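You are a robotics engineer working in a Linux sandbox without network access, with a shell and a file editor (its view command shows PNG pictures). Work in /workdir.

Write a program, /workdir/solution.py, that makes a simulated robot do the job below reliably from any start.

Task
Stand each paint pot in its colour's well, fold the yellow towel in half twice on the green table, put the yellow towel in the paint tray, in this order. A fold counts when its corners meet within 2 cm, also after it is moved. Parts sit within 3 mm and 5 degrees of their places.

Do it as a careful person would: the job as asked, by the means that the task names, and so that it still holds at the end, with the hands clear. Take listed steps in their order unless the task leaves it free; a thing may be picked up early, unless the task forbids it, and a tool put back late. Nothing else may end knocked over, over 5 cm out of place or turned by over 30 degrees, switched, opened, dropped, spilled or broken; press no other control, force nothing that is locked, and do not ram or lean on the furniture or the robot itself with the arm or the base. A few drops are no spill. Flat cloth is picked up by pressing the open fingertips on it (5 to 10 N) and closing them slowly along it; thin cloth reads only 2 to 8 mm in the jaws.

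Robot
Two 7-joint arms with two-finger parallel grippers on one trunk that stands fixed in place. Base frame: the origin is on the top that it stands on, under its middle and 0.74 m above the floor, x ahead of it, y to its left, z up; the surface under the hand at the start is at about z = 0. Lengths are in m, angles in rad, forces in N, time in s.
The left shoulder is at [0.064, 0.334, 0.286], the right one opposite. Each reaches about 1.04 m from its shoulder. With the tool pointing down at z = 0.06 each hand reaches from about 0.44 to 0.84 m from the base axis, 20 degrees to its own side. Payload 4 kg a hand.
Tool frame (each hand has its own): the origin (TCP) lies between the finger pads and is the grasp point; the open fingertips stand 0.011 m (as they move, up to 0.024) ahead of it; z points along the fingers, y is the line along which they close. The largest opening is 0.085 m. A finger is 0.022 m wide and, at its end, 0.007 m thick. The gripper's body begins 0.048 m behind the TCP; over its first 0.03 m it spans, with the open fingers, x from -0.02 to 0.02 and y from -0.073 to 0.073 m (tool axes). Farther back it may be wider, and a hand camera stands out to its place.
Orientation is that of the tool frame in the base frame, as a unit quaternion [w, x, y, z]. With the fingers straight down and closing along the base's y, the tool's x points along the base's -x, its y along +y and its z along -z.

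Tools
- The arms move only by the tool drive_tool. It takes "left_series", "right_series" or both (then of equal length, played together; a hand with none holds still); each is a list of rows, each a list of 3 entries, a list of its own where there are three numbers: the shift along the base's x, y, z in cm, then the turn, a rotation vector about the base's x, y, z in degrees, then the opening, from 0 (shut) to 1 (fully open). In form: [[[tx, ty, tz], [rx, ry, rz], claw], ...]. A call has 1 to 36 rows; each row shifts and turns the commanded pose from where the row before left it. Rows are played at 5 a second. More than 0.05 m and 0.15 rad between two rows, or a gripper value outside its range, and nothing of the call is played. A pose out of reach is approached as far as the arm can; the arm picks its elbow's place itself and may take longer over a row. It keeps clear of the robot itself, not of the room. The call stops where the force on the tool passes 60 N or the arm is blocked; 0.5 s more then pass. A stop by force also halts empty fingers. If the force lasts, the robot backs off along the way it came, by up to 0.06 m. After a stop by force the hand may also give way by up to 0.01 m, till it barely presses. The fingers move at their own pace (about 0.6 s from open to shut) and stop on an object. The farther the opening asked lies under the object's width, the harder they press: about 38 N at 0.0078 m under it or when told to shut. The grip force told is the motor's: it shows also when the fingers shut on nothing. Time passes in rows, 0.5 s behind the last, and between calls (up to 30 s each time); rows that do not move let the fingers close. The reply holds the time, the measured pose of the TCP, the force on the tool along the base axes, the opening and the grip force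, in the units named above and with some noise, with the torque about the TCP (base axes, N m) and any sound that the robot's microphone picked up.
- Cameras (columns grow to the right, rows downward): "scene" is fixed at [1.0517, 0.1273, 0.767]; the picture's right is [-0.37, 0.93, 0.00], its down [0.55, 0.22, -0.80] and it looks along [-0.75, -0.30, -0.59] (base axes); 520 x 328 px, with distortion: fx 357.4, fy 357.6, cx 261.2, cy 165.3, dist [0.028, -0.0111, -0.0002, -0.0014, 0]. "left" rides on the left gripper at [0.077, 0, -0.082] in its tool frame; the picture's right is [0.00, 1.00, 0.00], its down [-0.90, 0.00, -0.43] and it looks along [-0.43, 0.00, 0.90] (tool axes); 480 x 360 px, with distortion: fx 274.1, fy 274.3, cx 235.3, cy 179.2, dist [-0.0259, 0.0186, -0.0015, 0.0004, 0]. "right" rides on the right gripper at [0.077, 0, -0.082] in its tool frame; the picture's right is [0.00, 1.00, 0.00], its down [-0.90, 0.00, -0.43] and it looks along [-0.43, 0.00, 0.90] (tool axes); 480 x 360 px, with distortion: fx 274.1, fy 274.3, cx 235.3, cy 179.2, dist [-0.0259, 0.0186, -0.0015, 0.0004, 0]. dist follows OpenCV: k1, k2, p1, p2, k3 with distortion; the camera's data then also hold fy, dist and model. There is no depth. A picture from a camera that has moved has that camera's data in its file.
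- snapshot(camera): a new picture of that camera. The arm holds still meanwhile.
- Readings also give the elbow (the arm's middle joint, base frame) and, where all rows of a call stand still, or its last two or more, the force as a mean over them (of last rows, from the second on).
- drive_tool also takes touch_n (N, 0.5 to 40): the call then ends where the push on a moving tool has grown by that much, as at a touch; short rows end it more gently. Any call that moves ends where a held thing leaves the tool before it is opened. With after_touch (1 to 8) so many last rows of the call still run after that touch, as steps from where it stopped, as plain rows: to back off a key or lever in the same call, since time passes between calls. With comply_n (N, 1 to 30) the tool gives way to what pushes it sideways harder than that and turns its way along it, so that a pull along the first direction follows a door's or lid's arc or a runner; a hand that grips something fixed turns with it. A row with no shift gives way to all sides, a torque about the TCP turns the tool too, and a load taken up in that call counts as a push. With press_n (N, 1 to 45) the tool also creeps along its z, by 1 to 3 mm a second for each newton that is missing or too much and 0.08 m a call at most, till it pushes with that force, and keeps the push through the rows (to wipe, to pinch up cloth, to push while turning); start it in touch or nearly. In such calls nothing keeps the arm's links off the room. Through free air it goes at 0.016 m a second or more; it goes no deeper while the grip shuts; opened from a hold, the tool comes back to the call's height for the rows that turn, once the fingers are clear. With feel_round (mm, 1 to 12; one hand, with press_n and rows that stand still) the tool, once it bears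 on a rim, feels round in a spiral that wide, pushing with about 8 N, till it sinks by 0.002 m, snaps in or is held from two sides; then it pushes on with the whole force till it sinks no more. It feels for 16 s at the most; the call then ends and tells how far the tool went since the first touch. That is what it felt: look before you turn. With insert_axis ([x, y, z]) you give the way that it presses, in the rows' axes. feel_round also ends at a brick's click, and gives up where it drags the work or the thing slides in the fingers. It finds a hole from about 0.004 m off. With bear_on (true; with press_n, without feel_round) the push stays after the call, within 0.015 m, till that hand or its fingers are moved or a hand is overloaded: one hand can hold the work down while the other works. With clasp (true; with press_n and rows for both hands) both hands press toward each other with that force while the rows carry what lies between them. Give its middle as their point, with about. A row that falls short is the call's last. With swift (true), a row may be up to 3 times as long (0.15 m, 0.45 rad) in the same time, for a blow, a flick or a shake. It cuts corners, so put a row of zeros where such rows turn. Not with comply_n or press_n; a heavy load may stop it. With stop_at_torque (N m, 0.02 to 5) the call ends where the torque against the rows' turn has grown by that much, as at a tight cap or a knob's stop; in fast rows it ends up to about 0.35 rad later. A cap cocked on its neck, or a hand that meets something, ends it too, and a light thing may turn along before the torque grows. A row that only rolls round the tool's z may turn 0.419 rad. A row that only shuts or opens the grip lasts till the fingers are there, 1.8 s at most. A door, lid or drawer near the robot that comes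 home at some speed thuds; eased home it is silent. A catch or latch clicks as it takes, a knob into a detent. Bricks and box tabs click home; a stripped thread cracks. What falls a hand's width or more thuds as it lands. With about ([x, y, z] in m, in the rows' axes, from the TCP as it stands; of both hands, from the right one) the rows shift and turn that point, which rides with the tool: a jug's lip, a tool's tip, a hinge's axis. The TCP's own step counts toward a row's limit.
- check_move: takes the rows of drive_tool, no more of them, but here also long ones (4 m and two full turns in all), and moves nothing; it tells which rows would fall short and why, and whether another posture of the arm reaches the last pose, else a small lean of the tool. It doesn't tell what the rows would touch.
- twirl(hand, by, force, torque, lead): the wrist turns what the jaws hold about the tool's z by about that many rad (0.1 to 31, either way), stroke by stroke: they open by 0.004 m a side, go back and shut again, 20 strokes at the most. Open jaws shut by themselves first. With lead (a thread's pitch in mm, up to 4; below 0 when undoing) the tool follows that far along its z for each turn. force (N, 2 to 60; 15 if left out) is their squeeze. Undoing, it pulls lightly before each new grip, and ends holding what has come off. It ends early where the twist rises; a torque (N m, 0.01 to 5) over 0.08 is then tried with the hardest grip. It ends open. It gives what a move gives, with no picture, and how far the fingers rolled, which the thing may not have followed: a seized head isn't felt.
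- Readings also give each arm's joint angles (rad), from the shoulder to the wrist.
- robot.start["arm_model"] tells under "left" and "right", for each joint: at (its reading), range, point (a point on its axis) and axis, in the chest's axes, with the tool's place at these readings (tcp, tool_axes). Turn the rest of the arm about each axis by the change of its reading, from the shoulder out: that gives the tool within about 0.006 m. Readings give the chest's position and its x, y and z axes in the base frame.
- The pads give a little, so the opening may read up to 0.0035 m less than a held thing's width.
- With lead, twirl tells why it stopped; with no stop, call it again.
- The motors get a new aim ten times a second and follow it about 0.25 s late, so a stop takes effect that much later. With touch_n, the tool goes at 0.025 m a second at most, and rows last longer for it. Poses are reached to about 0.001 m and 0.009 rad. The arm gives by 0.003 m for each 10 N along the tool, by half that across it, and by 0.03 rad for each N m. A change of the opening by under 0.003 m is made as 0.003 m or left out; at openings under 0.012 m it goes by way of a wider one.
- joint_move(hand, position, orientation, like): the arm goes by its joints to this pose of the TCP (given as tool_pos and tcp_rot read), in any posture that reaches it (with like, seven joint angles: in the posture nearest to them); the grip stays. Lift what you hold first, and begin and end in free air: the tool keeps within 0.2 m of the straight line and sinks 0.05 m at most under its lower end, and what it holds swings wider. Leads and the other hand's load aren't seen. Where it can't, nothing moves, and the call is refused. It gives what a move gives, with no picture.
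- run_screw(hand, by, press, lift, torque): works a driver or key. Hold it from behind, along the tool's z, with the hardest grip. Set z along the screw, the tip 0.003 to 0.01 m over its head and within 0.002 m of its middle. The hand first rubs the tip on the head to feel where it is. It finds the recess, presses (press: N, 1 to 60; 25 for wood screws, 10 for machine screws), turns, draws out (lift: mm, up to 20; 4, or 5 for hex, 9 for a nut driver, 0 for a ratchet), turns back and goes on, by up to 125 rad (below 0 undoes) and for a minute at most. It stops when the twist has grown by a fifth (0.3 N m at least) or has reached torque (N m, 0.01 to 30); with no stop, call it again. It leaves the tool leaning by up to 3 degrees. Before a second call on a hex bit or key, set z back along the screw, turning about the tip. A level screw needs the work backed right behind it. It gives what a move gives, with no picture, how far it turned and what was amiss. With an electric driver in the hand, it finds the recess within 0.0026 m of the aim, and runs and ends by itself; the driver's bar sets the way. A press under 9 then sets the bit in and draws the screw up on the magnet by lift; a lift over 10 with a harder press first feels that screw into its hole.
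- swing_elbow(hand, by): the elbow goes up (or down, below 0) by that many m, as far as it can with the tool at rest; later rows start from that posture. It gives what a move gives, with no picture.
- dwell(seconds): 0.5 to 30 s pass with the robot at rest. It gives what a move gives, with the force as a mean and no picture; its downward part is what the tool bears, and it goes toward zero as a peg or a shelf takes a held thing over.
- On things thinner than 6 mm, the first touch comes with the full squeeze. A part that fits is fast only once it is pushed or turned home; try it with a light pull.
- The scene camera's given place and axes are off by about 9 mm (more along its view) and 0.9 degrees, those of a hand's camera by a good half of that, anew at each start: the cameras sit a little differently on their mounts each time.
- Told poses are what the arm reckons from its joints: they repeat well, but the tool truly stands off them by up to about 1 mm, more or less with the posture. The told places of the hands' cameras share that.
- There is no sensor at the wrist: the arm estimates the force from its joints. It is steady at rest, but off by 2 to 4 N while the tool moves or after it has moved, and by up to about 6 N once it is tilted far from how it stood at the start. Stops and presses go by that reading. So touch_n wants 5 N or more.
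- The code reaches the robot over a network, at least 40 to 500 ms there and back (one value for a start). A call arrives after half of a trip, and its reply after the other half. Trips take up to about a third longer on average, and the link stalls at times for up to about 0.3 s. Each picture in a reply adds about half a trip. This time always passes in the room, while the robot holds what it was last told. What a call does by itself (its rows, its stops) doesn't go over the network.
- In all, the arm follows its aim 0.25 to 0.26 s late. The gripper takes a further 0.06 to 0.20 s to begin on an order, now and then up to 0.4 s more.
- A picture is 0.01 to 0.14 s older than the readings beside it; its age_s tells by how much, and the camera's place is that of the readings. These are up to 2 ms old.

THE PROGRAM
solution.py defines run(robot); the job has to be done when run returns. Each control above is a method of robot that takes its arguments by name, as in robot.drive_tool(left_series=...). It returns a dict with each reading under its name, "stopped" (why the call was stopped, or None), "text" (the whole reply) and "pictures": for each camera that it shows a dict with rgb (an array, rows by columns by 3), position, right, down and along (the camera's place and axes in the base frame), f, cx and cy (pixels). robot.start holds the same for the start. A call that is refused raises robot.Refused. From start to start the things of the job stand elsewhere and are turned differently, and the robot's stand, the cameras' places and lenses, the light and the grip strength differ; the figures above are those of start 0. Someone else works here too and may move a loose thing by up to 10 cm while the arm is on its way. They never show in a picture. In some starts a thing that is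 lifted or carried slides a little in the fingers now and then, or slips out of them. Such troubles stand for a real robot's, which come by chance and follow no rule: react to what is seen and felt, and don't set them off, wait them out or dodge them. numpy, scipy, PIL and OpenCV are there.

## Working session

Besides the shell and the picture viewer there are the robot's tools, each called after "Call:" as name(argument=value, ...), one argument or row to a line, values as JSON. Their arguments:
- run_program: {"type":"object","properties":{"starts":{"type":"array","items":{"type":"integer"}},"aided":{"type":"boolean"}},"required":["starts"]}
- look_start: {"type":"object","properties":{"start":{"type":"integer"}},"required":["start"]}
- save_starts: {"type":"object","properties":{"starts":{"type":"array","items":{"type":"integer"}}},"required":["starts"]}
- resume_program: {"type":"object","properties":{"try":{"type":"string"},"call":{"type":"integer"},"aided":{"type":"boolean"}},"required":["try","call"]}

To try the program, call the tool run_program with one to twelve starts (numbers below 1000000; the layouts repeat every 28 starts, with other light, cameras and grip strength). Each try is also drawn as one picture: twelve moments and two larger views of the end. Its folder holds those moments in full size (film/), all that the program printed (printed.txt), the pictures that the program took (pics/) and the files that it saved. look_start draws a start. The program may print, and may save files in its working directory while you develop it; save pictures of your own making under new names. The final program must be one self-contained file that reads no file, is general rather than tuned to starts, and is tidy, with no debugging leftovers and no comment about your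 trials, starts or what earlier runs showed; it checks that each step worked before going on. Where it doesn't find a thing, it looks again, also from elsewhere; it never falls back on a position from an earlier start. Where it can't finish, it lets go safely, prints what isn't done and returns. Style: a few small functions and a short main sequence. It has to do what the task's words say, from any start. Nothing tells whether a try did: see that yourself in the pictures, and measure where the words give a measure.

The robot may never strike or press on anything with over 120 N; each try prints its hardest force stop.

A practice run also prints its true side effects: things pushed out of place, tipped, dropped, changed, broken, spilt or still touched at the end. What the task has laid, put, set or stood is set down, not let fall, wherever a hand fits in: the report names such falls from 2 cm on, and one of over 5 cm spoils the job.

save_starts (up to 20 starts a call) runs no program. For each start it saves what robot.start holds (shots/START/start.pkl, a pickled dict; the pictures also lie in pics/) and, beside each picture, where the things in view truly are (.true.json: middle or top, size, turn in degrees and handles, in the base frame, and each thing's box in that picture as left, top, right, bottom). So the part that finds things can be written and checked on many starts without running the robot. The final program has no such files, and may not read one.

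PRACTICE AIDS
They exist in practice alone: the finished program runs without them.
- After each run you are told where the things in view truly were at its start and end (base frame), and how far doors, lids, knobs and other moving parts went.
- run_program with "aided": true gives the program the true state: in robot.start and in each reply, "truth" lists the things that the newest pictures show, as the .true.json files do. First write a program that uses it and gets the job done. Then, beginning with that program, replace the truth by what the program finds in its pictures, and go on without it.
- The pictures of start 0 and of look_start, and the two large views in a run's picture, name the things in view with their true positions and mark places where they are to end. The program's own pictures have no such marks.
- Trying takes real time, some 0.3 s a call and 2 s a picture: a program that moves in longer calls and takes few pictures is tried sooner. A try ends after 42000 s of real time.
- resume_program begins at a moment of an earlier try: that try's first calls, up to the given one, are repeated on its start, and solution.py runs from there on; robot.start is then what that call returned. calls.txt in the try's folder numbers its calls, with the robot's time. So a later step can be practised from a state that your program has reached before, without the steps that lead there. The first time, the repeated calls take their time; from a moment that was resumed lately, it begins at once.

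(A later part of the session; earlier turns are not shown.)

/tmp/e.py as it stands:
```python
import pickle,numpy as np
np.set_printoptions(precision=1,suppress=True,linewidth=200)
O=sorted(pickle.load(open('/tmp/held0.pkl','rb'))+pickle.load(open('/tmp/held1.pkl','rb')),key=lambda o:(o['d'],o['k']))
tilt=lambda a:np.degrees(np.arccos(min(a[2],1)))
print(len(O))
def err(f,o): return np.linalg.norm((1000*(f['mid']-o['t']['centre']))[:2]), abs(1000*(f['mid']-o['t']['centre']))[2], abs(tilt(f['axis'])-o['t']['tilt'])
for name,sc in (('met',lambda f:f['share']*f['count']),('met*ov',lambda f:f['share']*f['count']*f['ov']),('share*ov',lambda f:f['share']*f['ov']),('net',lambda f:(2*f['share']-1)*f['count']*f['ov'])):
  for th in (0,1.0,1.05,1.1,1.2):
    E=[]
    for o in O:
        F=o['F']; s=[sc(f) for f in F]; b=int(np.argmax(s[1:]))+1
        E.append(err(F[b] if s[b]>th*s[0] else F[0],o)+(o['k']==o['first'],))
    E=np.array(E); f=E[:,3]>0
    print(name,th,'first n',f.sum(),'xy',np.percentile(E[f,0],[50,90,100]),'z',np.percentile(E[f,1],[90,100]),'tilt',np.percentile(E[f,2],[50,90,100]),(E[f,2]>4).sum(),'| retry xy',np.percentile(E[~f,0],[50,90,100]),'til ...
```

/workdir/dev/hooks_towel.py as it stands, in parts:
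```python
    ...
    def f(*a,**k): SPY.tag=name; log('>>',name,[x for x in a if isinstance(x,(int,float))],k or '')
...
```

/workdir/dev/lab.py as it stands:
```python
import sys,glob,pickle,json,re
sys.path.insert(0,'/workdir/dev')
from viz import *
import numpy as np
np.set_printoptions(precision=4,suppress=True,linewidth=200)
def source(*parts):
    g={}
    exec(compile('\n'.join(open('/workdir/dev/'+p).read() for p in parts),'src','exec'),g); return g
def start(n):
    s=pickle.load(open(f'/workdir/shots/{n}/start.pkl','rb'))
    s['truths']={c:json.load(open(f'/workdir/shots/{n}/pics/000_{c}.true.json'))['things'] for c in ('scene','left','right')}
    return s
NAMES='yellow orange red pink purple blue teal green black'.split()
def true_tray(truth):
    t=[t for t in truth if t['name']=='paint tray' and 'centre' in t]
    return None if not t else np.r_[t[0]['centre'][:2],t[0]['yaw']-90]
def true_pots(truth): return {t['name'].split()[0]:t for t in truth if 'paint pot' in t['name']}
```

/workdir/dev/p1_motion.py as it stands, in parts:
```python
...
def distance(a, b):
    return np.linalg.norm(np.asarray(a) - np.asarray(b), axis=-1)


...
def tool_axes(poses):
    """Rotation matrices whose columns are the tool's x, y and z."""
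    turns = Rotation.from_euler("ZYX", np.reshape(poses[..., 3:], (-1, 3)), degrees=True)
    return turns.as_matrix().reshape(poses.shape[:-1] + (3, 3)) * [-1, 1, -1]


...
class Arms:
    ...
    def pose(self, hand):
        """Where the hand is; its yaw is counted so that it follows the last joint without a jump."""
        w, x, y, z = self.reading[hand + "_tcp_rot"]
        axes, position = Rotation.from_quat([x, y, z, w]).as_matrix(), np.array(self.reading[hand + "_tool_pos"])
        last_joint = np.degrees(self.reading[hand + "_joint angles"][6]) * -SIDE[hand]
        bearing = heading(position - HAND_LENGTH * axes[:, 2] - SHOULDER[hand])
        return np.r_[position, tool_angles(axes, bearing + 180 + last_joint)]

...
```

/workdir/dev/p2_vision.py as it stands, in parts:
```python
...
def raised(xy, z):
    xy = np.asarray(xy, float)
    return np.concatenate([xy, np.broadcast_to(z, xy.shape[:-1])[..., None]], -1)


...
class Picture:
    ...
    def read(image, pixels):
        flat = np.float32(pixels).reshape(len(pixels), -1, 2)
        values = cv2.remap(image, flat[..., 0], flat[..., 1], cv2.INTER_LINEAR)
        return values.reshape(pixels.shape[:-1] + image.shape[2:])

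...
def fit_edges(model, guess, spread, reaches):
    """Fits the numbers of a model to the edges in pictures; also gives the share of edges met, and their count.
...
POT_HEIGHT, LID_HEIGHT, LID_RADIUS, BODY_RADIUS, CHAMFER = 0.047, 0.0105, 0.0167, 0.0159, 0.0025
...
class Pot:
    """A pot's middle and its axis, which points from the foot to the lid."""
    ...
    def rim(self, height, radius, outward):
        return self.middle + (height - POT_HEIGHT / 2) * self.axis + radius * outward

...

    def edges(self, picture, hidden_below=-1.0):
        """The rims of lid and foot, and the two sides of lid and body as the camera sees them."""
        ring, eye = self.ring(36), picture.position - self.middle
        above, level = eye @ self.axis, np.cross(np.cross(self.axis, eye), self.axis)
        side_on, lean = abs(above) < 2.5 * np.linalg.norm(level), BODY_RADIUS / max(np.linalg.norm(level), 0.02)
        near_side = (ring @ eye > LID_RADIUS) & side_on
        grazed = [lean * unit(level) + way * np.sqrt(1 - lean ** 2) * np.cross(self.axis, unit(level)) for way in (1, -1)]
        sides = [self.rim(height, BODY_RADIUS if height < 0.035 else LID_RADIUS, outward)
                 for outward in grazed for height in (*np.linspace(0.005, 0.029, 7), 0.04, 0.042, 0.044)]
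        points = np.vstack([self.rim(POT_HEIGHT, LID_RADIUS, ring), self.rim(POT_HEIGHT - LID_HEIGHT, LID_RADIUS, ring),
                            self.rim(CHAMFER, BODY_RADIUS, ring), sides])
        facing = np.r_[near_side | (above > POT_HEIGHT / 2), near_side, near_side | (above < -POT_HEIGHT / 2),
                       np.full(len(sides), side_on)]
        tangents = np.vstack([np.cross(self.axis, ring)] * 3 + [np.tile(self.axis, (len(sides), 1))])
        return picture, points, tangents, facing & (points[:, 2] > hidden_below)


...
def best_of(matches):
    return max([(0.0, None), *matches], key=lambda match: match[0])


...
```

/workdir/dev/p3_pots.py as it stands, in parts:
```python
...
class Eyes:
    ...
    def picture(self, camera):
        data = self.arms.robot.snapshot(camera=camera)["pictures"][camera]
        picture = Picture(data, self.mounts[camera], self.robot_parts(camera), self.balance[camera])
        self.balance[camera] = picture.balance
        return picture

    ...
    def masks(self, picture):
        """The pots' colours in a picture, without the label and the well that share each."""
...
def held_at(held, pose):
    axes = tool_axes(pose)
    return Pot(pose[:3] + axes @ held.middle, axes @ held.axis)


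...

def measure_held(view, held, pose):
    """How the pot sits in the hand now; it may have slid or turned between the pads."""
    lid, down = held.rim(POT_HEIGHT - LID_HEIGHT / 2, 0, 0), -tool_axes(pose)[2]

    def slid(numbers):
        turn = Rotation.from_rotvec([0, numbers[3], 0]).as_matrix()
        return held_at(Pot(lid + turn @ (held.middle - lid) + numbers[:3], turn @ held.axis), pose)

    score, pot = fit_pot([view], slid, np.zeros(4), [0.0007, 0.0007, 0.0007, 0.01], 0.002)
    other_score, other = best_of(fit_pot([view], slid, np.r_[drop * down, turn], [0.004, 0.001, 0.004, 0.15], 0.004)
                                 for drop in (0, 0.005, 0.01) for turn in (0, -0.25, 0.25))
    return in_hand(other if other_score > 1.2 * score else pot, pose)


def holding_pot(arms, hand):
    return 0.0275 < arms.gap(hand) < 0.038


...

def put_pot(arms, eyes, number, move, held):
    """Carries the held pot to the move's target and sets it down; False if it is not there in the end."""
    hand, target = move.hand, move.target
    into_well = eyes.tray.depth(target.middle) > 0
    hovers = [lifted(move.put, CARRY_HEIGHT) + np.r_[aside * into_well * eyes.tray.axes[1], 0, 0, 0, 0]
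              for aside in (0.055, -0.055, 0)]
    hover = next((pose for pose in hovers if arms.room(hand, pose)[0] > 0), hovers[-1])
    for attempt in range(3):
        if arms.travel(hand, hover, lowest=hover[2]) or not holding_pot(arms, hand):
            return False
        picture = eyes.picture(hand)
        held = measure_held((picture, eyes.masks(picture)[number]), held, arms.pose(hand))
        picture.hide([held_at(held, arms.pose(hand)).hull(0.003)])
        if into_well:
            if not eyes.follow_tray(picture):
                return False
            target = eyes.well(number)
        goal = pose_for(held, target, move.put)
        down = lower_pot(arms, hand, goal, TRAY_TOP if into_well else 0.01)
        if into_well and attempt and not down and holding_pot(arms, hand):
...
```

```bash
cd /workdir; cat dev/p4_towel.py
```

```text
# ---------------------------------------------------------------- the towel: seeing and moving it

# Places on the bench are [u, v]: u runs outward from the table's front edge and v along it, to the robot's left.
# A hand leans outward about that edge and splays, away from the other hand, along it.

SIZES = np.array([[0.395, 0.295], [0.295, 0.1975], [0.1975, 0.1475]])
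CELL, BENCH_DEPTH, LAYER = 0.002, 0.375, 0.001
OVERHANGS, GRIP_DEPTH, LEAN, SPLAY = (0.018, 0.018, 0.022), 0.02, 27, 10
PRESS_OPENING, PRESS_FORCE = 0.15, 8
FOLD_ALLOWANCE = np.array([-0.002, 0.005])  # the inner layer of the second fold has the shorter way round


class Mishap(Exception):
    """A step with the towel has gone wrong and may be tried anew."""


def towel_in(picture, points):
    """For a grid of points: which show the towel, which its white stripes, and which are in view."""
    colours, seen = picture.look_at(points)
    yellow = ndimage.binary_opening(is_yellow(colours) & seen)
    bright = seen & (colours[..., 0] > -0.14) & (colours[..., 2] > -0.25)
    towel = yellow | (bright & ndimage.maximum_filter(yellow, 19))
    return np.array([towel, towel & (colours[..., 1] < 0.3), seen])


class Outline:
    """The towel from above, as the bench's places that it covers."""

    def __init__(self, grid, towel, white):
        covered = largest_patch(towel)
        self.points, self.white = grid[covered], white[covered]
        self.share = len(self.points) * CELL ** 2 / SIZES[0].prod()

    def farthest(self, way):
        return self.points[np.argmax(self.points @ way)]

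    def pin(self, way, rearmost):
        """A place for a fingertip just inside the farthest point that lies ahead of the rearmost u."""
        point = self.points[np.argmax(self.points @ way - (self.points[:, 0] < rearmost))]
        return point + 0.027 * unit(self.points[distance(self.points, point) < 0.05].mean(0) - point)

    def is_corner(self, point):
        """False where the outline is too blunt for a corner that lies flat."""
        return np.sum(distance(self.points, point) < 0.02) * CELL ** 2 < 0.37 * np.pi * 0.02 ** 2

    def box(self, yaw=0):
        """The smallest rectangle round the towel, its x axis near yaw."""
        turn = cv2.minAreaRect(np.float32(self.points))[2]
        frame = Rectangle([0, 0], yaw + (turn - yaw + 45) % 90 - 45, [0, 0])
        low, high = frame.local(self.points).min(0), frame.local(self.points).max(0)
        return Rectangle(frame.world((low + high) / 2), wrap(frame.yaw), (high - low + CELL) / 2)

    def lengthwise(self):
        """The box whose x axis runs across the stripes."""
        def banding(box):
            bands = np.int32((box.local(self.points)[:, 0] + 1) / 0.004)
            return np.sum(np.bincount(bands, self.white) ** 2 / np.maximum(np.bincount(bands), 1))

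        return max(self.box(0), self.box(90), key=banding)

    def hangs_lengthwise(self):
        """True if the towel is open to its full width, with one end over the table's edge."""
        box = self.lengthwise()
        return (abs(box.yaw) < 25 and self.share > 0.6 and abs(2 * box.half[1] - SIZES[0, 1] - 0.004) < 0.015
                and min(map(self.overhang, self.end(box)[:, 1] + [-0.025, 0.025])) > 0)

    def end(self, box):
        """The left and the right corner at the end of a box."""
        return np.array([self.farthest([1, SIDE[hand]] @ box.axes) for hand in HANDS])

    def overhang(self, v):
        return self.points[np.abs(self.points[:, 1] - v) < 0.008, 0].max(initial=-1) + CELL / 2

    def has_clean_hem(self, box):
        """True if the end of the box is a short side of the towel with nothing of it tucked away."""
        corners = self.end(box)
        hem = Rectangle(corners.mean(0), heading(corners[0] - corners[1]) - 90, [0, 0]).local(self.points)[:, 0]
        plain = self.white[hem > -0.027].mean() < 0.015 and 2 * box.half[0] > SIZES[0, 0] - 0.008
        whole = plain or self.white[hem > -0.007].mean() > 0.5
        return (whole and all(map(self.is_corner, corners)) and hem.max() < 0.012
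                and abs(distance(*corners) - SIZES[0, 1] + 0.003) < 0.011)

    def is_folded(self, folds, slack=0.016):
        """True if the towel fills a rectangle of the size that so many folds leave."""
        size = np.sort(2 * self.box().half)[::-1]
        return np.abs(size - SIZES[folds]).max() < slack and self.share * 2 ** folds > 0.92


class Bench:
    """The stretch of the table's front edge where both hands work on the towel."""

    def __init__(self, arms, eyes):
        self.arms, self.eyes = arms, eyes
        self.edge = Rectangle(arms.table.world([TABLE_HALF[0], 0]), arms.table.yaw, [0, 0])
        self.edge.middle = self.edge.world([0, -self.edge.middle[1] / self.edge.axes[1, 1]])
        self.edge.middle = self.edge.world([0, self.beside_tray(0.19)])
        rim = raised(eyes.tray.corners(), TRAY_TOP / 2)
        arms.things["tray"] = balls_along(rim, np.roll(rim, 1, 0), 18, 0.012).reshape(-1, 4)
        self.towel_v = self.edge.local(arms.things.pop("towel")).mean(0)[1]
        self.hems, self.cameras, self.depths = 0, dict(SIDE), np.full(2, GRIP_DEPTH)

    def beside_tray(self, radius):
        """The v nearest to 0 that is this far from the tray."""
        side, sides = np.sign(self.arms.table.local(self.eyes.tray.middle)[1]), self.edge.local(self.eyes.tray.corners())
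        return side * min((side * sides[:, 1]).min() - radius, 0)

    def poses(self, hand, tips, leans, splays, opening=0.0):
        """Poses with the fingertips' middle at [u, v, z] that close across the table's edge."""
        tips, yaw = np.asarray(tips, float), self.edge.yaw - 90 * self.cameras[hand]
        leans, tilts = np.broadcast_arrays(np.atleast_1d(leans), -splays * SIDE[hand] * self.cameras[hand])
        turns = Rotation.from_rotvec(leans[:, None] * raised(self.edge.axes[1], 0), degrees=True).as_matrix()
        angles = tool_angles(turns @ tool_axes(np.outer(tilts, [0, 0, 0, 0, 1, 0]) + [0, 0, 0, yaw, 0, 0]), yaw)
        places = np.broadcast_to(raised(self.edge.world(tips[..., :2]), tips[..., 2]), angles.shape)
        return with_tips_at(np.c_[places, angles], opening)

    def spare_wrists(self, u, v):
        """Has the cameras outside the hands, but for the one whose last joint would be near its end at [u, v]."""
        self.cameras = dict(SIDE)
        twists = {hand: abs(self.arms.twist(hand, self.poses(hand, [u, v + SIDE[hand] * 0.08, 0], 0, 0)[0]))
                  for hand in HANDS}
        if max(twists.values()) > 135:
            self.cameras[max(twists, key=twists.get)] *= -1

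    def stances(self, tips, lean, splay=SPLAY, opening=0.0):
        """For the left and right fingertips' places, the nearest lean and splay that the arms have room for."""
        changes, choices = np.mgrid[-60:61:5, -15:41:5].reshape(2, -1).T, []
        for hand, place in zip(HANDS, tips):
            poses = self.poses(hand, place, *(changes + [lean, splay]).T, opening)
            lack = np.maximum(0.004 - self.arms.room(hand, poses, opening, other=False), 0)
            costs = np.sum(changes ** 2, 1) + 1e6 * lack
            best = np.argsort(costs)[:90]
            choices.append((costs[best], arm_balls(hand, poses[best], opening), changes[best] + [lean, splay]))
        costs, balls, stances = zip(*choices)
        costs = costs[0][:, None] + costs[1] + 2e5 * np.maximum(0.012 - ball_gap(balls[0][:, None], balls[1]), 0)
        return np.array([stance[k] for stance, k in zip(stances, np.unravel_index(np.argmin(costs), costs.shape))])

    def pair(self, tips, lean, splay=SPLAY, opening=0.0):
        return {hand: self.poses(hand, place, *stance, opening)[0]
                for hand, place, stance in zip(HANDS, tips, self.stances(tips, lean, splay, opening))}

    def tips(self, hand):
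        return np.r_[self.edge.local(self.arms.tips(hand)), self.arms.tips(hand)[2]]

    def go(self, goals, opening):
        """Takes both empty hands to their goals, together if there is room for that."""
        arms = self.arms
        paths = {hand: arms.route(hand, goal, 0.12) for hand, goal in goals.items()}
        if all(path is not None for path in paths.values()):
            count = max(map(len, paths.values()))
            paths = {hand: path[np.minimum(np.arange(count), len(path) - 1)] for hand, path in paths.items()}
            if arms.pair_room(paths) > 0 and not arms.play(paths, dict.fromkeys(HANDS, opening)):
                return
        for attempt in range(3):
            for hand in HANDS * (attempt == 2):
                arms.rest(hand)
            if not any([arms.travel(hand, goal, opening, 0.12) for hand, goal in goals.items()]):
                return
        raise Mishap("the hands found no way to the towel")

    def move(self, stops, step=0.04, **options):
        """Moves both hands along straight lines."""
        paths = self.arms.straight(stops, step)
        stopped = "no room for the hands" if self.arms.pair_room(paths) < -0.012 else self.arms.play(paths, **options)
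        if stopped:
            raise Mishap(stopped)

    def abreast(self, u, v, z):
        """Places for the fingertips either side of this one, as far apart as they are."""
        half = distance(*[self.tips(hand)[:2] for hand in HANDS]) / 2
        return [[u, v + SIDE[hand] * half, z] for hand in HANDS]

    def lead(self, *stops, step=0.04):
        """Leads the hands abreast through stops of [u, v, z, lean]."""
        pairs = [self.pair(self.abreast(*stop[:3]), stop[3]) for stop in stops]
        self.move({hand: [pair[hand] for pair in pairs] for hand in HANDS}, step)

    def views(self, grid, z=0.002, hidden=()):
        views = [self.eyes.picture(hand) for hand in HANDS]
        for picture in views:
            picture.hide(hidden)
        return [towel_in(picture, raised(self.edge.world(grid), z)) for picture in views]

    def grid(self, v):
        return plan_grid(Rectangle([0, 0], 0, [0.3, 0.37]), CELL) + [-0.18, v]

    def look_down(self, v):
        """Takes the hands over the bench so that each camera looks in from its side."""
        self.cameras = dict(SIDE)
        goals = self.pair([[-0.11, v + SIDE[hand] * 0.155, 0.28] for hand in HANDS], 10, 0, 1.0)
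        for hand, goal in goals.items():
            goal[3] += np.clip(self.arms.twist(hand, goal), -140, 140) - self.arms.twist(hand, goal)
        self.go(goals, 1.0)
        for hand in HANDS:
            self.arms.untwist(hand)

    def survey(self):
        """The towel's outline, each half from the hand camera on its side."""
        tray = [np.vstack([raised(self.eyes.tray.corners(), z) for z in (0, TRAY_FLOOR + POT_HEIGHT)])]
        for _ in range(3):
            v, grid = self.towel_v, self.grid(self.towel_v)
            self.look_down(v)
            left, right = self.views(grid, hidden=tray)
            outline = Outline(grid, *np.where(left[2] & ((grid[..., 1] > v) | ~right[2]), left, right)[:2])
            if outline.share < 0.08:
                self.eyes.note_towel(self.eyes.picture("scene"))
                seen = self.edge.local(self.arms.things.pop("towel"))
            else:
                seen = outline.points
            if len(seen):
                self.towel_v = (seen[:, 1].min() + seen[:, 1].max()) / 2
            if outline.share >= 0.08 and abs(self.towel_v - v) < 0.085:
                return outline
        raise GiveUp("the towel was not found on the table")

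    def stroke_poses(self, hand, stroke, other):
        """The ways for a hand to lead its fingertips through rows of [u, v, turn], leaning off the other and the trunk."""
        arms, apart = self.arms, (stroke - other)[:, :2] @ self.edge.axes
        tips = raised(self.edge.world(stroke[:, :2]), 0.005 + finger_length(PRESS_OPENING) - TIP)
        asides = sum(unit(away) * np.clip(rate * (0.21 - np.linalg.norm(away, axis=1, keepdims=True)), 0, 20)
                     for away, rate in ((apart, 130), (tips[:, :2], 200)))
        ways = [np.array([arms.unwound(hand, arms.leaning(hand, place, yaw + turn, aside))
                          for place, turn, aside in zip(tips, stroke[:, 2], asides)]) for yaw in range(0, 360, 30)]
        for poses in ways:  # a leaning fingertip bears on its corner
            poses[:, 2] += 0.01 * np.linalg.norm(tool_axes(poses)[:, :2, 2], axis=1)
        return [poses for poses in ways if np.abs(np.diff(poses[:, 3])).max() < 90
                and arms.room(hand, poses, PRESS_OPENING, other=False).min() > 0]

    def slide(self, strokes):
        """Presses the left and the right fingertips on the towel and draws them along; False if they have no room."""
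        arms, strokes = self.arms, np.array(strokes, float)
        counts = np.abs(np.diff(strokes, axis=1) / [0.09, 0.09, 15]).max((0, 2)).astype(int) + 1
        strokes = np.array([np.vstack([stroke[:1], *map(arms.line, stroke, stroke[1:], counts)]) for stroke in strokes])
        ways = map(self.stroke_poses, HANDS, strokes, strokes[::-1])
        pairs = [(arms.room(HANDS[0], left, PRESS_OPENING, other=right).min(), dict(zip(HANDS, (left, right))))
                 for left, right in product(*ways)]
        if all(room < -0.006 for room, _ in pairs):
            return False
        _, paths = min(pairs, key=lambda pair: -300 * min(pair[0], 0.01) + sum(
            abs(path[0, 3] - arms.pose(hand)[3]) / 90 for hand, path in pair[1].items()))
        self.go({hand: at_height(path[0], 0.11) for hand, path in paths.items()}, PRESS_OPENING)
        self.move({hand: path[:1] for hand, path in paths.items()}, 0.025)
        arms.play({hand: np.array([arms.pose(hand)] * 3) for hand in HANDS}, press_n=PRESS_FORCE)
        rows = arms.straight({hand: path[1:] + (arms.pose(hand) - path[0]) * [0, 0, 1, 0, 0, 0]
                              for hand, path in paths.items()}, 0.025)
        for _ in range(3):
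            if not arms.play(rows, press_n=PRESS_FORCE):
                break
            rows = arms.straight({hand: [at_height(path[-1], arms.pose(hand)[2])] for hand, path in paths.items()}, 0.025)
        self.lift_off(0)
        self.towel_v = strokes[:, -1, 1].mean()
        return True

    def lift_off(self, way):
        """Raises the hands from the towel, slanting outward (way 1) or inward (-1)."""
        steps = np.c_[np.outer([0.022, 0.04, 0.04], way * self.edge.axes[0]), [0.004, 0.025, 0.08], np.zeros((3, 3))]
        stops = {hand: self.arms.pose(hand) + steps for hand in HANDS}
        for first in range(3):
            if not self.arms.play(self.arms.straight({hand: stops[hand][first:] for hand in HANDS}, 0.025)):
                break

    def shift(self, box, places):
        """Slides the towel as a whole, from its box through places of [u, v, yaw] for that box."""
        places, (length, width) = np.array([box.place(), *places]), box.half - [0.05, 0.02]
        ahead, aside = min(length, 0.078), min(width, 0.078)
        for pins in ([[length - 0.025, width], [length - 0.025, -width]], [[0, width], [0, -width]],
                     [[-ahead, aside], [ahead, -aside]], [[ahead, aside], [-ahead, -aside]]):
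            strokes = np.array([[np.r_[Rectangle(place[:2], place[2], box.half).world(pin), place[2] - box.yaw]
                                 for place in places] for pin in pins])
            strokes = strokes[np.argsort(-strokes[:, 0, 1])]
            abreast = np.abs(heading(strokes[0] - strokes[1]) - 90).max() < 62
            if abreast and strokes[..., 0].max() < -0.018 and self.slide(strokes):
                self.hems += places[-1, 2] - box.yaw
                return
        raise Mishap("the hands have no room to slide the towel")

    def scoop_rows(self, hand, v, overhang, layers, lean, splay):
        """Poses and openings that take the outer finger down past the hem, in under it and up, and then shut."""
        outward, droop = direction(-lean), 0.003 * (overhang / 0.022) ** 2
        top = layers * LAYER + 0.004 + 0.011 * abs(np.sin(np.radians(splay)))
        low = max(-droop - 0.018 * outward[0], top + 0.003 + FULL_GAP * outward[1])
        under = max(overhang - 0.004 + (low + droop) * np.tan(np.radians(lean)), 0.005)
        rows = [(overhang + 0.01, 0.05, 1), (overhang + 0.01, low, 1), (under, low, 1), (0.005, top, 1)]
        rows += [(0.005, top, opening) for opening in np.linspace(1, 0, 10)[1:]]
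        middles = [(np.array([u, z]) - opening * FULL_GAP / 2 * outward, opening) for u, z, opening in rows]
        return np.array([self.arms.unwound(hand, self.poses(hand, [u, v, z], lean, splay, opening)[0])
                         for (u, z), opening in middles])

    def scoop(self, outline, inset, layers, bound_for=(-0.25, 0)):
        """Grips the side of the towel that hangs over the table's edge, this far in from its corners."""
        self.spare_wrists(*bound_for)
        corners = outline.end(outline.box())
        self.depths, places = corners[:, 0] + CELL / 2, corners[:, 1] + [-inset, inset]
        stances = self.stances([[-0.005, v, 0.06] for v in places], LEAN, SPLAY, 1.0)
        rows = {hand: self.scoop_rows(hand, v, outline.overhang(v), layers, *stance)
                for hand, v, stance in zip(HANDS, places, stances)}
        self.go({hand: poses[0] for hand, poses in rows.items()}, 1.0)
        self.move({hand: poses[1:2] for hand, poses in rows.items()}, 0.025)
        self.move({hand: poses[2:4] for hand, poses in rows.items()}, 0.007)
        openings = np.r_[np.linspace(1, 0, 10)[1:], 0, 0, 0]
        self.arms.play({hand: np.vstack([poses[3:], poses[-1], poses[-1]]) for hand, poses in rows.items()},
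                       dict.fromkeys(HANDS, openings))
        self.check_grip()

    def holding(self):
        return [self.arms.opening[hand] == 0 and 0.0008 < self.arms.gap(hand) < 0.016 for hand in HANDS]

    def check_grip(self):
        if not all(self.holding()):
            raise Mishap("the towel is not in both hands")

    def release(self, way):
        """Lets go so that the gripped hem falls outward (way 1) or inward (-1)."""
        self.arms.play({hand: np.array([lifted(self.arms.pose(hand), 0.002)] * 2) for hand in HANDS},
                       dict.fromkeys(HANDS, 0.3))
        self.lift_off(way)

    def put_down(self):
        """Lays whatever the hands still hold on the bench."""
        if any(self.holding()) and min(self.tips(hand)[2] for hand in HANDS) > 0.02:
            for stop in [(-0.16, 0, max(self.tips(HANDS[0])[2], 0.25), 0), (-0.25, 0, 0.025, 0)] * 2:
                with suppress(Mishap):
                    self.lead(stop)
            self.towel_v = 0
        self.release(0)

    def corners_ahead(self, way):
        """The corners that lie on the table ahead of the hands, and whether they lie flat."""
        grid, corners, flat = self.grid(0), [], True
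        for hand, (towel, white, _) in zip(HANDS, self.views(grid)):
            outline = Outline(grid, towel & (way * (grid[..., 0] - self.tips(hand)[0]) > 0.015), white)
            if outline.share < 0.003:
                raise Mishap("the towel's lower half is not where it should be")
            corners.append(outline.farthest([way, SIDE[hand]]) + np.array([way, SIDE[hand]]) * CELL)
            flat &= outline.is_corner(corners[-1] - np.array([way, SIDE[hand]]) * CELL)
        return np.array(corners), flat

    def lay_on(self, corners, way, layers):
        """Brings the held corners onto these and lets go."""
        hem = Rectangle(corners.mean(0), heading(corners[0] - corners[1]) - 90, [0, 0])
        places = np.array(self.abreast(*FOLD_ALLOWANCE, 0))[:, :2] - way * np.outer(self.depths, [1, 0])
        tips = raised(hem.world(places), 0.009 + layers * LAYER)
        self.move({hand: [pose] for hand, pose in self.pair(tips, max(way * LEAN, -4)).items()}, 0.015)
        self.check_grip()
        self.release(way)


# ---------------------------------------------------------------- the towel: spreading, folding and putting away

def pin_choices(bench, outline, headings):
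    """Places for both hands near the towel's ends that face these ways; the later ones are less exact."""
    for choice in range(12):
        ways = direction(np.array(headings) + bench.arms.random.normal(0, 4 * choice, 2))
        yield np.array([outline.pin(way, 0.012 * choice - 0.41) for way in ways])


def pull_apart(bench, outline, way):
    """Draws two opposite ends of the towel as far apart as its diagonal is long."""
    corners = np.array([[-way * 0.125, 0.178], [way * 0.125, -0.178]])
    goals = corners + [-0.165, bench.beside_tray(0.255)]
    for pins in pin_choices(bench, outline, heading(corners)):
        if bench.slide(raised(np.stack([pins, goals], 1), 0)):
            return


def draw_over_edge(bench, outline):
    """Pushes the towel by its rear corners till it hangs from the table's edge, and draws it back up."""
    ahead = max(np.ptp(outline.points[:, 0]) - 0.33, 0)
    for pins in pin_choices(bench, outline, (135, -135)):
        pins += ahead * unit(outline.points.mean(0) - pins)
        sides = bench.beside_tray(0.255) + np.clip(distance(*pins) / 2 + 0.008, 0.08, 0.182) * np.array([1, -1])
        if bench.slide([[[*pin, 0], [-0.024, v, 0], [-0.29, v, 0]] for pin, v in zip(pins, sides)]):
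            return


def best_end(outline):
    """The box that ends at the short side best fit to be gripped: clean, near the table's edge, showing its hem."""
    box = outline.lengthwise()
    return min(box, outline.box(box.yaw + 180), key=lambda end: (
        not outline.has_clean_hem(end), abs(end.yaw) > 135,
        -outline.white[end.local(outline.points)[:, 0] > end.half[0] - 0.012].mean()))


def spread(bench, outline):
    """Spreads the towel till it lies open; gives its outline."""
    for passes in range(7):
        if outline.hangs_lengthwise() and (passes or outline.share < 0.85):
            return bring_to_edge(bench, outline, 0, 0)
        if outline.share > 0.85 and (passes > 2 or outline.share > 0.92 and outline.has_clean_hem(best_end(outline))):
            return outline
        pull_apart(bench, outline, (-1) ** passes)
        draw_over_edge(bench, bench.survey())
        outline = bench.survey()
    raise Mishap("the towel does not spread")


def bring_to_edge(bench, outline, yaw, folds, beyond=0.0):
    """Slides the towel's side that faces yaw just over the table's edge, at first beyond that; gives the outline."""
    overhang, full_length = OVERHANGS[folds], SIZES[folds, 0] + 2 * CELL
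    for _ in range(7):
        box = outline.box(yaw)
        front = np.array([[outline.overhang(v), v] for v in outline.end(box)[:, 1] + [-0.025, 0.025]])
        ahead, places = box.half[0], []
        if abs(box.yaw) > 25:
            radius = np.linalg.norm(box.half)
            spot = [-min(radius, BENCH_DEPTH - radius), bench.beside_tray(radius + 0.01)]
            places = [[*spot, box.yaw - np.clip(box.yaw, -103, 103) * part] for part in np.linspace(0, 1, 8)]
        elif not beyond and abs(front[:, 1].mean()) < 0.02 and np.abs(front[:, 0] - overhang).max() < 0.0055:
            return outline
        elif (front[:, 0].max() > 0 and front[:, 0].min() < 0.012
              and box.middle[0] - box.half[0] > overhang - full_length + 0.006):
            ahead = full_length - box.half[0]  # the rest may hang out of sight
        else:
            box = Rectangle(box.middle, heading(front[0] - front[1]) - 90, box.half)
            ahead = box.local(front)[0, 0]
        yaw = places[-1][2] if places else 0
        if abs(yaw) < 1:
            places += [[overhang + more - ahead, 0, 0] for more in ([beyond, 0] if beyond else [0])]
            beyond = 0
        bench.shift(box, places)
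        outline = bench.survey()
    raise Mishap("the towel does not come to the table's edge")


def first_fold(bench, outline):
    """Takes the towel by a short side, lets it hang, draws it back onto the table and folds it forward."""
    outline = spread(bench, outline)
    for yaw, beyond in ((best_end(outline).yaw, 0.07), (0, 0.14), (180, 0.07), (0, 0.14)):
        outline = bring_to_edge(bench, outline, yaw, 0, beyond)
        if outline.has_clean_hem(outline.box()):
            break
    else:
        raise Mishap("neither short side of the towel lies flat")
    bench.scoop(outline, 0.03, 1)
    free = SIZES[0, 0] - GRIP_DEPTH
    bench.lead((0, 0, 0.05, LEAN / 2))
    for _ in range(3):
        bench.lead((-0.03, 0, 0.7 * free, 0), (0, 0, free + 0.01, 0), (0.035, 0, free, 0), (0.035, 0, free - 0.06, 0))
        bench.lead((-0.12, 0, 0.26, 0), (-0.29, 0, 0.19, 10), (-0.27, 0, 0.145, 10), (-0.19, 0, 0.13, 10),
                   (-0.125, 0, 0.085, 10))
        corners, flat = bench.corners_ahead(1)
        if flat:
            break
    bench.hems = 0
    bench.lay_on(corners, 1, 1)


def second_fold(bench, outline):
    """Turns the towel so that its hems lie to the left, and folds the side at the table's edge backward."""
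    bench.scoop(bring_to_edge(bench, outline, bench.hems - 90, 1), 0.015, 2)
    bench.lead((0.01, 0, 0.04, LEAN), (0.03, 0, 0.11, 10), (-0.03, 0, 0.115, 0), (-0.095, 0, 0.08, 0), step=0.025)
    bench.lay_on(bench.corners_ahead(-1)[0], -1, 2)


def into_tray(bench, outline):
    """Turns the hems to the table's edge, carries the towel by them and lays it along the tray."""
    (u, v), free = bench.edge.local(bench.eyes.tray.world([0, 0.02])), SIZES[2, 0] - GRIP_DEPTH
    bench.scoop(bring_to_edge(bench, outline, bench.hems, 2), 0.015, 4, (u - 0.1, v))
    end = u + SIZES[2, 0] / 2 - GRIP_DEPTH
    bench.lead((0, 0, 0.05, LEAN / 2), (-0.04, 0, 0.15, 0),
               *np.linspace((-0.08, 0, 0.25, 0), (end - free - 0.02, v, 0.25, 0), 5), step=0.03)
    bench.check_grip()
    bench.lead((end - free - 0.02, v, free + 0.03, 0), (end - free + 0.04, v, free - 0.02, 0),
               (end - 0.05, v, 0.07, 15), (end, v, 0.018, LEAN), step=0.025)
    bench.release(1)
```

```bash
cd /workdir; python3 - <<'E'
import re
p='dev/p2_vision.py'; s=open(p).read()
s=s.replace("def edges(self, picture, hidden_below=-1.0):","def edges(self, picture, hidden_below=-1.0, steepest=2.5):")
s=s.replace("abs(above) < 2.5 * np.linalg.norm(level), BODY_RADIUS / max(np.linalg.norm(level), 0.02)","abs(above) < steepest * np.linalg.norm(level), BODY_RADIUS / max(np.linalg.norm(level), 0.02)")
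open(p,'w').write(s)
p='dev/p3_pots.py'; s=open(p).read()
a=s.index("def measure_held("); b=s.index("def holding_pot(")
s=s[:a]+'''def measure_held(picture, held, pose):
    """How the pot sits in the hand now; it may have slid or turned between the pads."""
    lid, down = held.rim(POT_HEIGHT - LID_HEIGHT / 2, 0, 0), -tool_axes(pose)[2]
    scale = picture.focal[0] / distance(held_at(held, pose).middle, picture.position)

    def slid(numbers):
        turn = Rotation.from_rotvec(raised(numbers[3:], 0)).as_matrix()
        return Pot(lid + turn @ (held.middle - lid) + numbers[:3], turn @ held.axis)

    def fit(guess, spread, play):
        numbers, share, count = fit_edges(lambda values: [held_at(slid(values), pose).edges(picture, steepest=6)], guess,
                                          np.array(spread), np.maximum(np.array([play, 0.003, 0.001]) * scale, 2))
        return share * count, slid(numbers)

    score, pot = fit(np.zeros(5), [0.0007] * 3 + [0.01] * 2, 0.002)
    other_score, other = best_of(fit(np.r_[drop * down, 0, turn], [0.002, 0.001, 0.003, 0.04, 0.08], 0.003)
                                 for drop in (0, 0.004, 0.008, -0.004) for turn in (0, -0.2, 0.2))
    return other if other_score > 1.2 * score else pot


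'''+s[b:]
s=s.replace("def put_pot(arms, eyes, number, move, held):","def put_pot(arms, eyes, number, move, gripped):")
s=s.replace("held = measure_held((picture, eyes.masks(picture)[number]), held, arms.pose(hand))","held = measure_held(picture, gripped, arms.pose(hand))")
open(p,'w').write(s)
E
cat dev/t_held2.py; cat >> /tmp/e.py <<'E'
sc=lambda f:f['share']*f['count']
for o in O:
    F=o['F']; s=[sc(f) for f in F]; b=int(np.argmax(s[1:]))+1; f=F[b] if s[b]>1.2*s[0] else F[0]
    e=err(f,o)
    if e[2]>3 or e[0]>2.5: print(o['d'],o['k'],o['first'],np.array(e),'true tilt',o['t']['tilt'],'against',round(o['against']),np.array(s),f['n']*1000, 1000*(o['t']['centre']-o['nom']))
E
python3 /tmp/e.py | tail -12
```

```text
from lab import *
g=source('p1_motion.py','p2_vision.py','p3_pots.py'); globals().update(g)
NAM='black green teal blue purple pink red orange yellow'.split()
def case(d,n):
    s=pickle.load(open(glob.glob(f'{d}/s{n:03d}_*.pkl')[0],'rb')); s['pic']['rgb']=cv2.imdecode(s['png'],1)[:,:,::-1].copy()
    cal=pickle.load(open(d+'/cal.pkl','rb')); h=pickle.load(open(f'{d}/held{n:03d}.pkl','rb'))
    class A(Arms):
        def __init__(a): a.reading=s['reading']; a.opening={k:min(1,a.gap(k)/FULL_GAP) for k in HANDS}; a.things={}
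    e=Eyes(A()); e.palette=cal['palette']; e.tray=Rectangle(cal['tray'][:2],cal['tray'][2],TRAY_HALF)
    p=Picture(s['pic'],cal['mounts'][s['camera']],e.robot_parts(s['camera'])); held=Pot(*h['held']); pot=held_at(held,h['pose'])
    T=[t for t in s['truth'] if 'paint pot' in t['name']]; t=min(T,key=lambda t:distance(t['centre'],pot.middle)); k=NAM.index(t['name'].split()[0])
    return p,pot_masks(p,e.palette)[k],held,h['pose'],t
def draw(p,pots,label,k=4):
    c=p.pixels(pots[0].middle); o=np.int32(c-[60,65])
    im=cv2.resize(cv2.copyMakeBorder(p.data['rgb'][:,:,::-1],0,100,0,0,0)[o[1]:o[1]+130,o[0]:o[0]+120],None,fx=k,fy=k,interpolation=cv2.INTER_CUBIC)
    for pot,col in zip(pots,[(255,0,255),(0,255,0)]):
        _,pts,_,f=pot.edges(p)
        for q in p.pixels(pts[f]): cv2.circle(im,tuple(np.int32((q-o+0.5)*k)),1,col,-1)
    cv2.putText(im,label,(3,14),0,0.5,(255,255,255),1); return im
if __name__=='__main__':
    ims=[]
    for s,n in ((29,43),(29,106),(61,26),(61,155),(65,101),(52,203)):
        p,M,held,pose,t=case(f'runs/017_start{s}',n); r=measure_held((p,M),held,pose)
        ims.append(draw(p,[held_at(held,pose),held_at(r,pose)],f'{s} {n} true tilt {t["tilt"]} fit {np.degrees(np.arccos(held_at(r,pose).axis[2])):.0f}'))
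        print(s,n,t['centre'],held_at(held,pose).middle,held_at(r,pose).middle)
    cv2.imwrite('viz/a.png',grid(ims,3))
share*ov 1.0 first n 122 xy [1.1 1.7 3.1] z [1.3 3.2] tilt [ 0.4  1.2 20.6] 5 | retry xy [1.1 1.4 1.7] tilt [0.3 0.6 0.9]
share*ov 1.05 first n 122 xy [1.1 1.7 3.1] z [1.1 3.2] tilt [ 0.4  0.9 20.6] 4 | retry xy [1.1 1.4 1.7] tilt [0.3 0.6 0.9]
share*ov 1.1 first n 122 xy [1.  1.7 3.1] z [1.1 3.2] tilt [ 0.4  0.9 20.6] 4 | retry xy [1.1 1.4 1.7] tilt [0.3 0.6 1.3]
share*ov 1.2 first n 122 xy [1.  1.6 3.1] z [1.  3.2] tilt [ 0.4  0.7 20.6] 2 | retry xy [1.1 1.4 1.7] tilt [0.3 0.6 1.3]
net 0 first n 122 xy [1.  1.6 3.5] z [1.2 5.2] tilt [ 0.5  1.2 20.6] 2 | retry xy [1.1 1.4 1.7] tilt [0.3 0.7 0.9]
net 1.0 first n 122 xy [1.  1.6 3.5] z [1.2 5.2] tilt [ 0.4  1.1 20.6] 2 | retry xy [1.1 1.4 1.7] tilt [0.3 0.7 0.9]
net 1.05 first n 122 xy [1.  1.6 3.5] z [1.2 5.2] tilt [ 0.4  0.9 20.6] 2 | retry xy [1.1 1.4 1.7] tilt [0.3 0.7 0.9]
net 1.1 first n 122 xy [1.  1.6 3.5] z [1.1 5.2] tilt [ 0.4  0.8 20.6] 2 | retry xy [1.1 1.4 1.7] tilt [0.3 0.6 0.9]
net 1.2 first n 122 xy [1.  1.7 3.5] z [1.  5.2] tilt [ 0.4  0.7 20.6] 2 | retry xy [1.1 1.4 1.7] tilt [0.3 0.6 0.7]
runs/017_start31 67 67 [ 1.3  3.2 20.6] true tilt 79 against 96 [26. 36. 36. 13. 30. 31. 18. 23. 23. 24. 29. 36. 29.] [   0.3    1.4   -0.6 -173.2   51.9] [ 0.6 -0.3  0.6]
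runs/017_start31 231 231 [3.5 0.2 0.3] true tilt 1 against -48 [30. 28. 37. 28. 28. 24. 33. 30. 15. 15. 29. 36. 16.] [  1.9   0.7  -3.2 -12.1 -24.3] [ 0.  -0.2  0.5]
runs/017_start99 180 180 [1.3 0.8 4.6] true tilt 6 against 60 [37. 41. 40. 22. 32. 26.  7.  6. 15.  7. 39. 39. 21.] [  2.5   0.6   0.3 -30.3  -4.5] [2.2 0.3 1.2]
```

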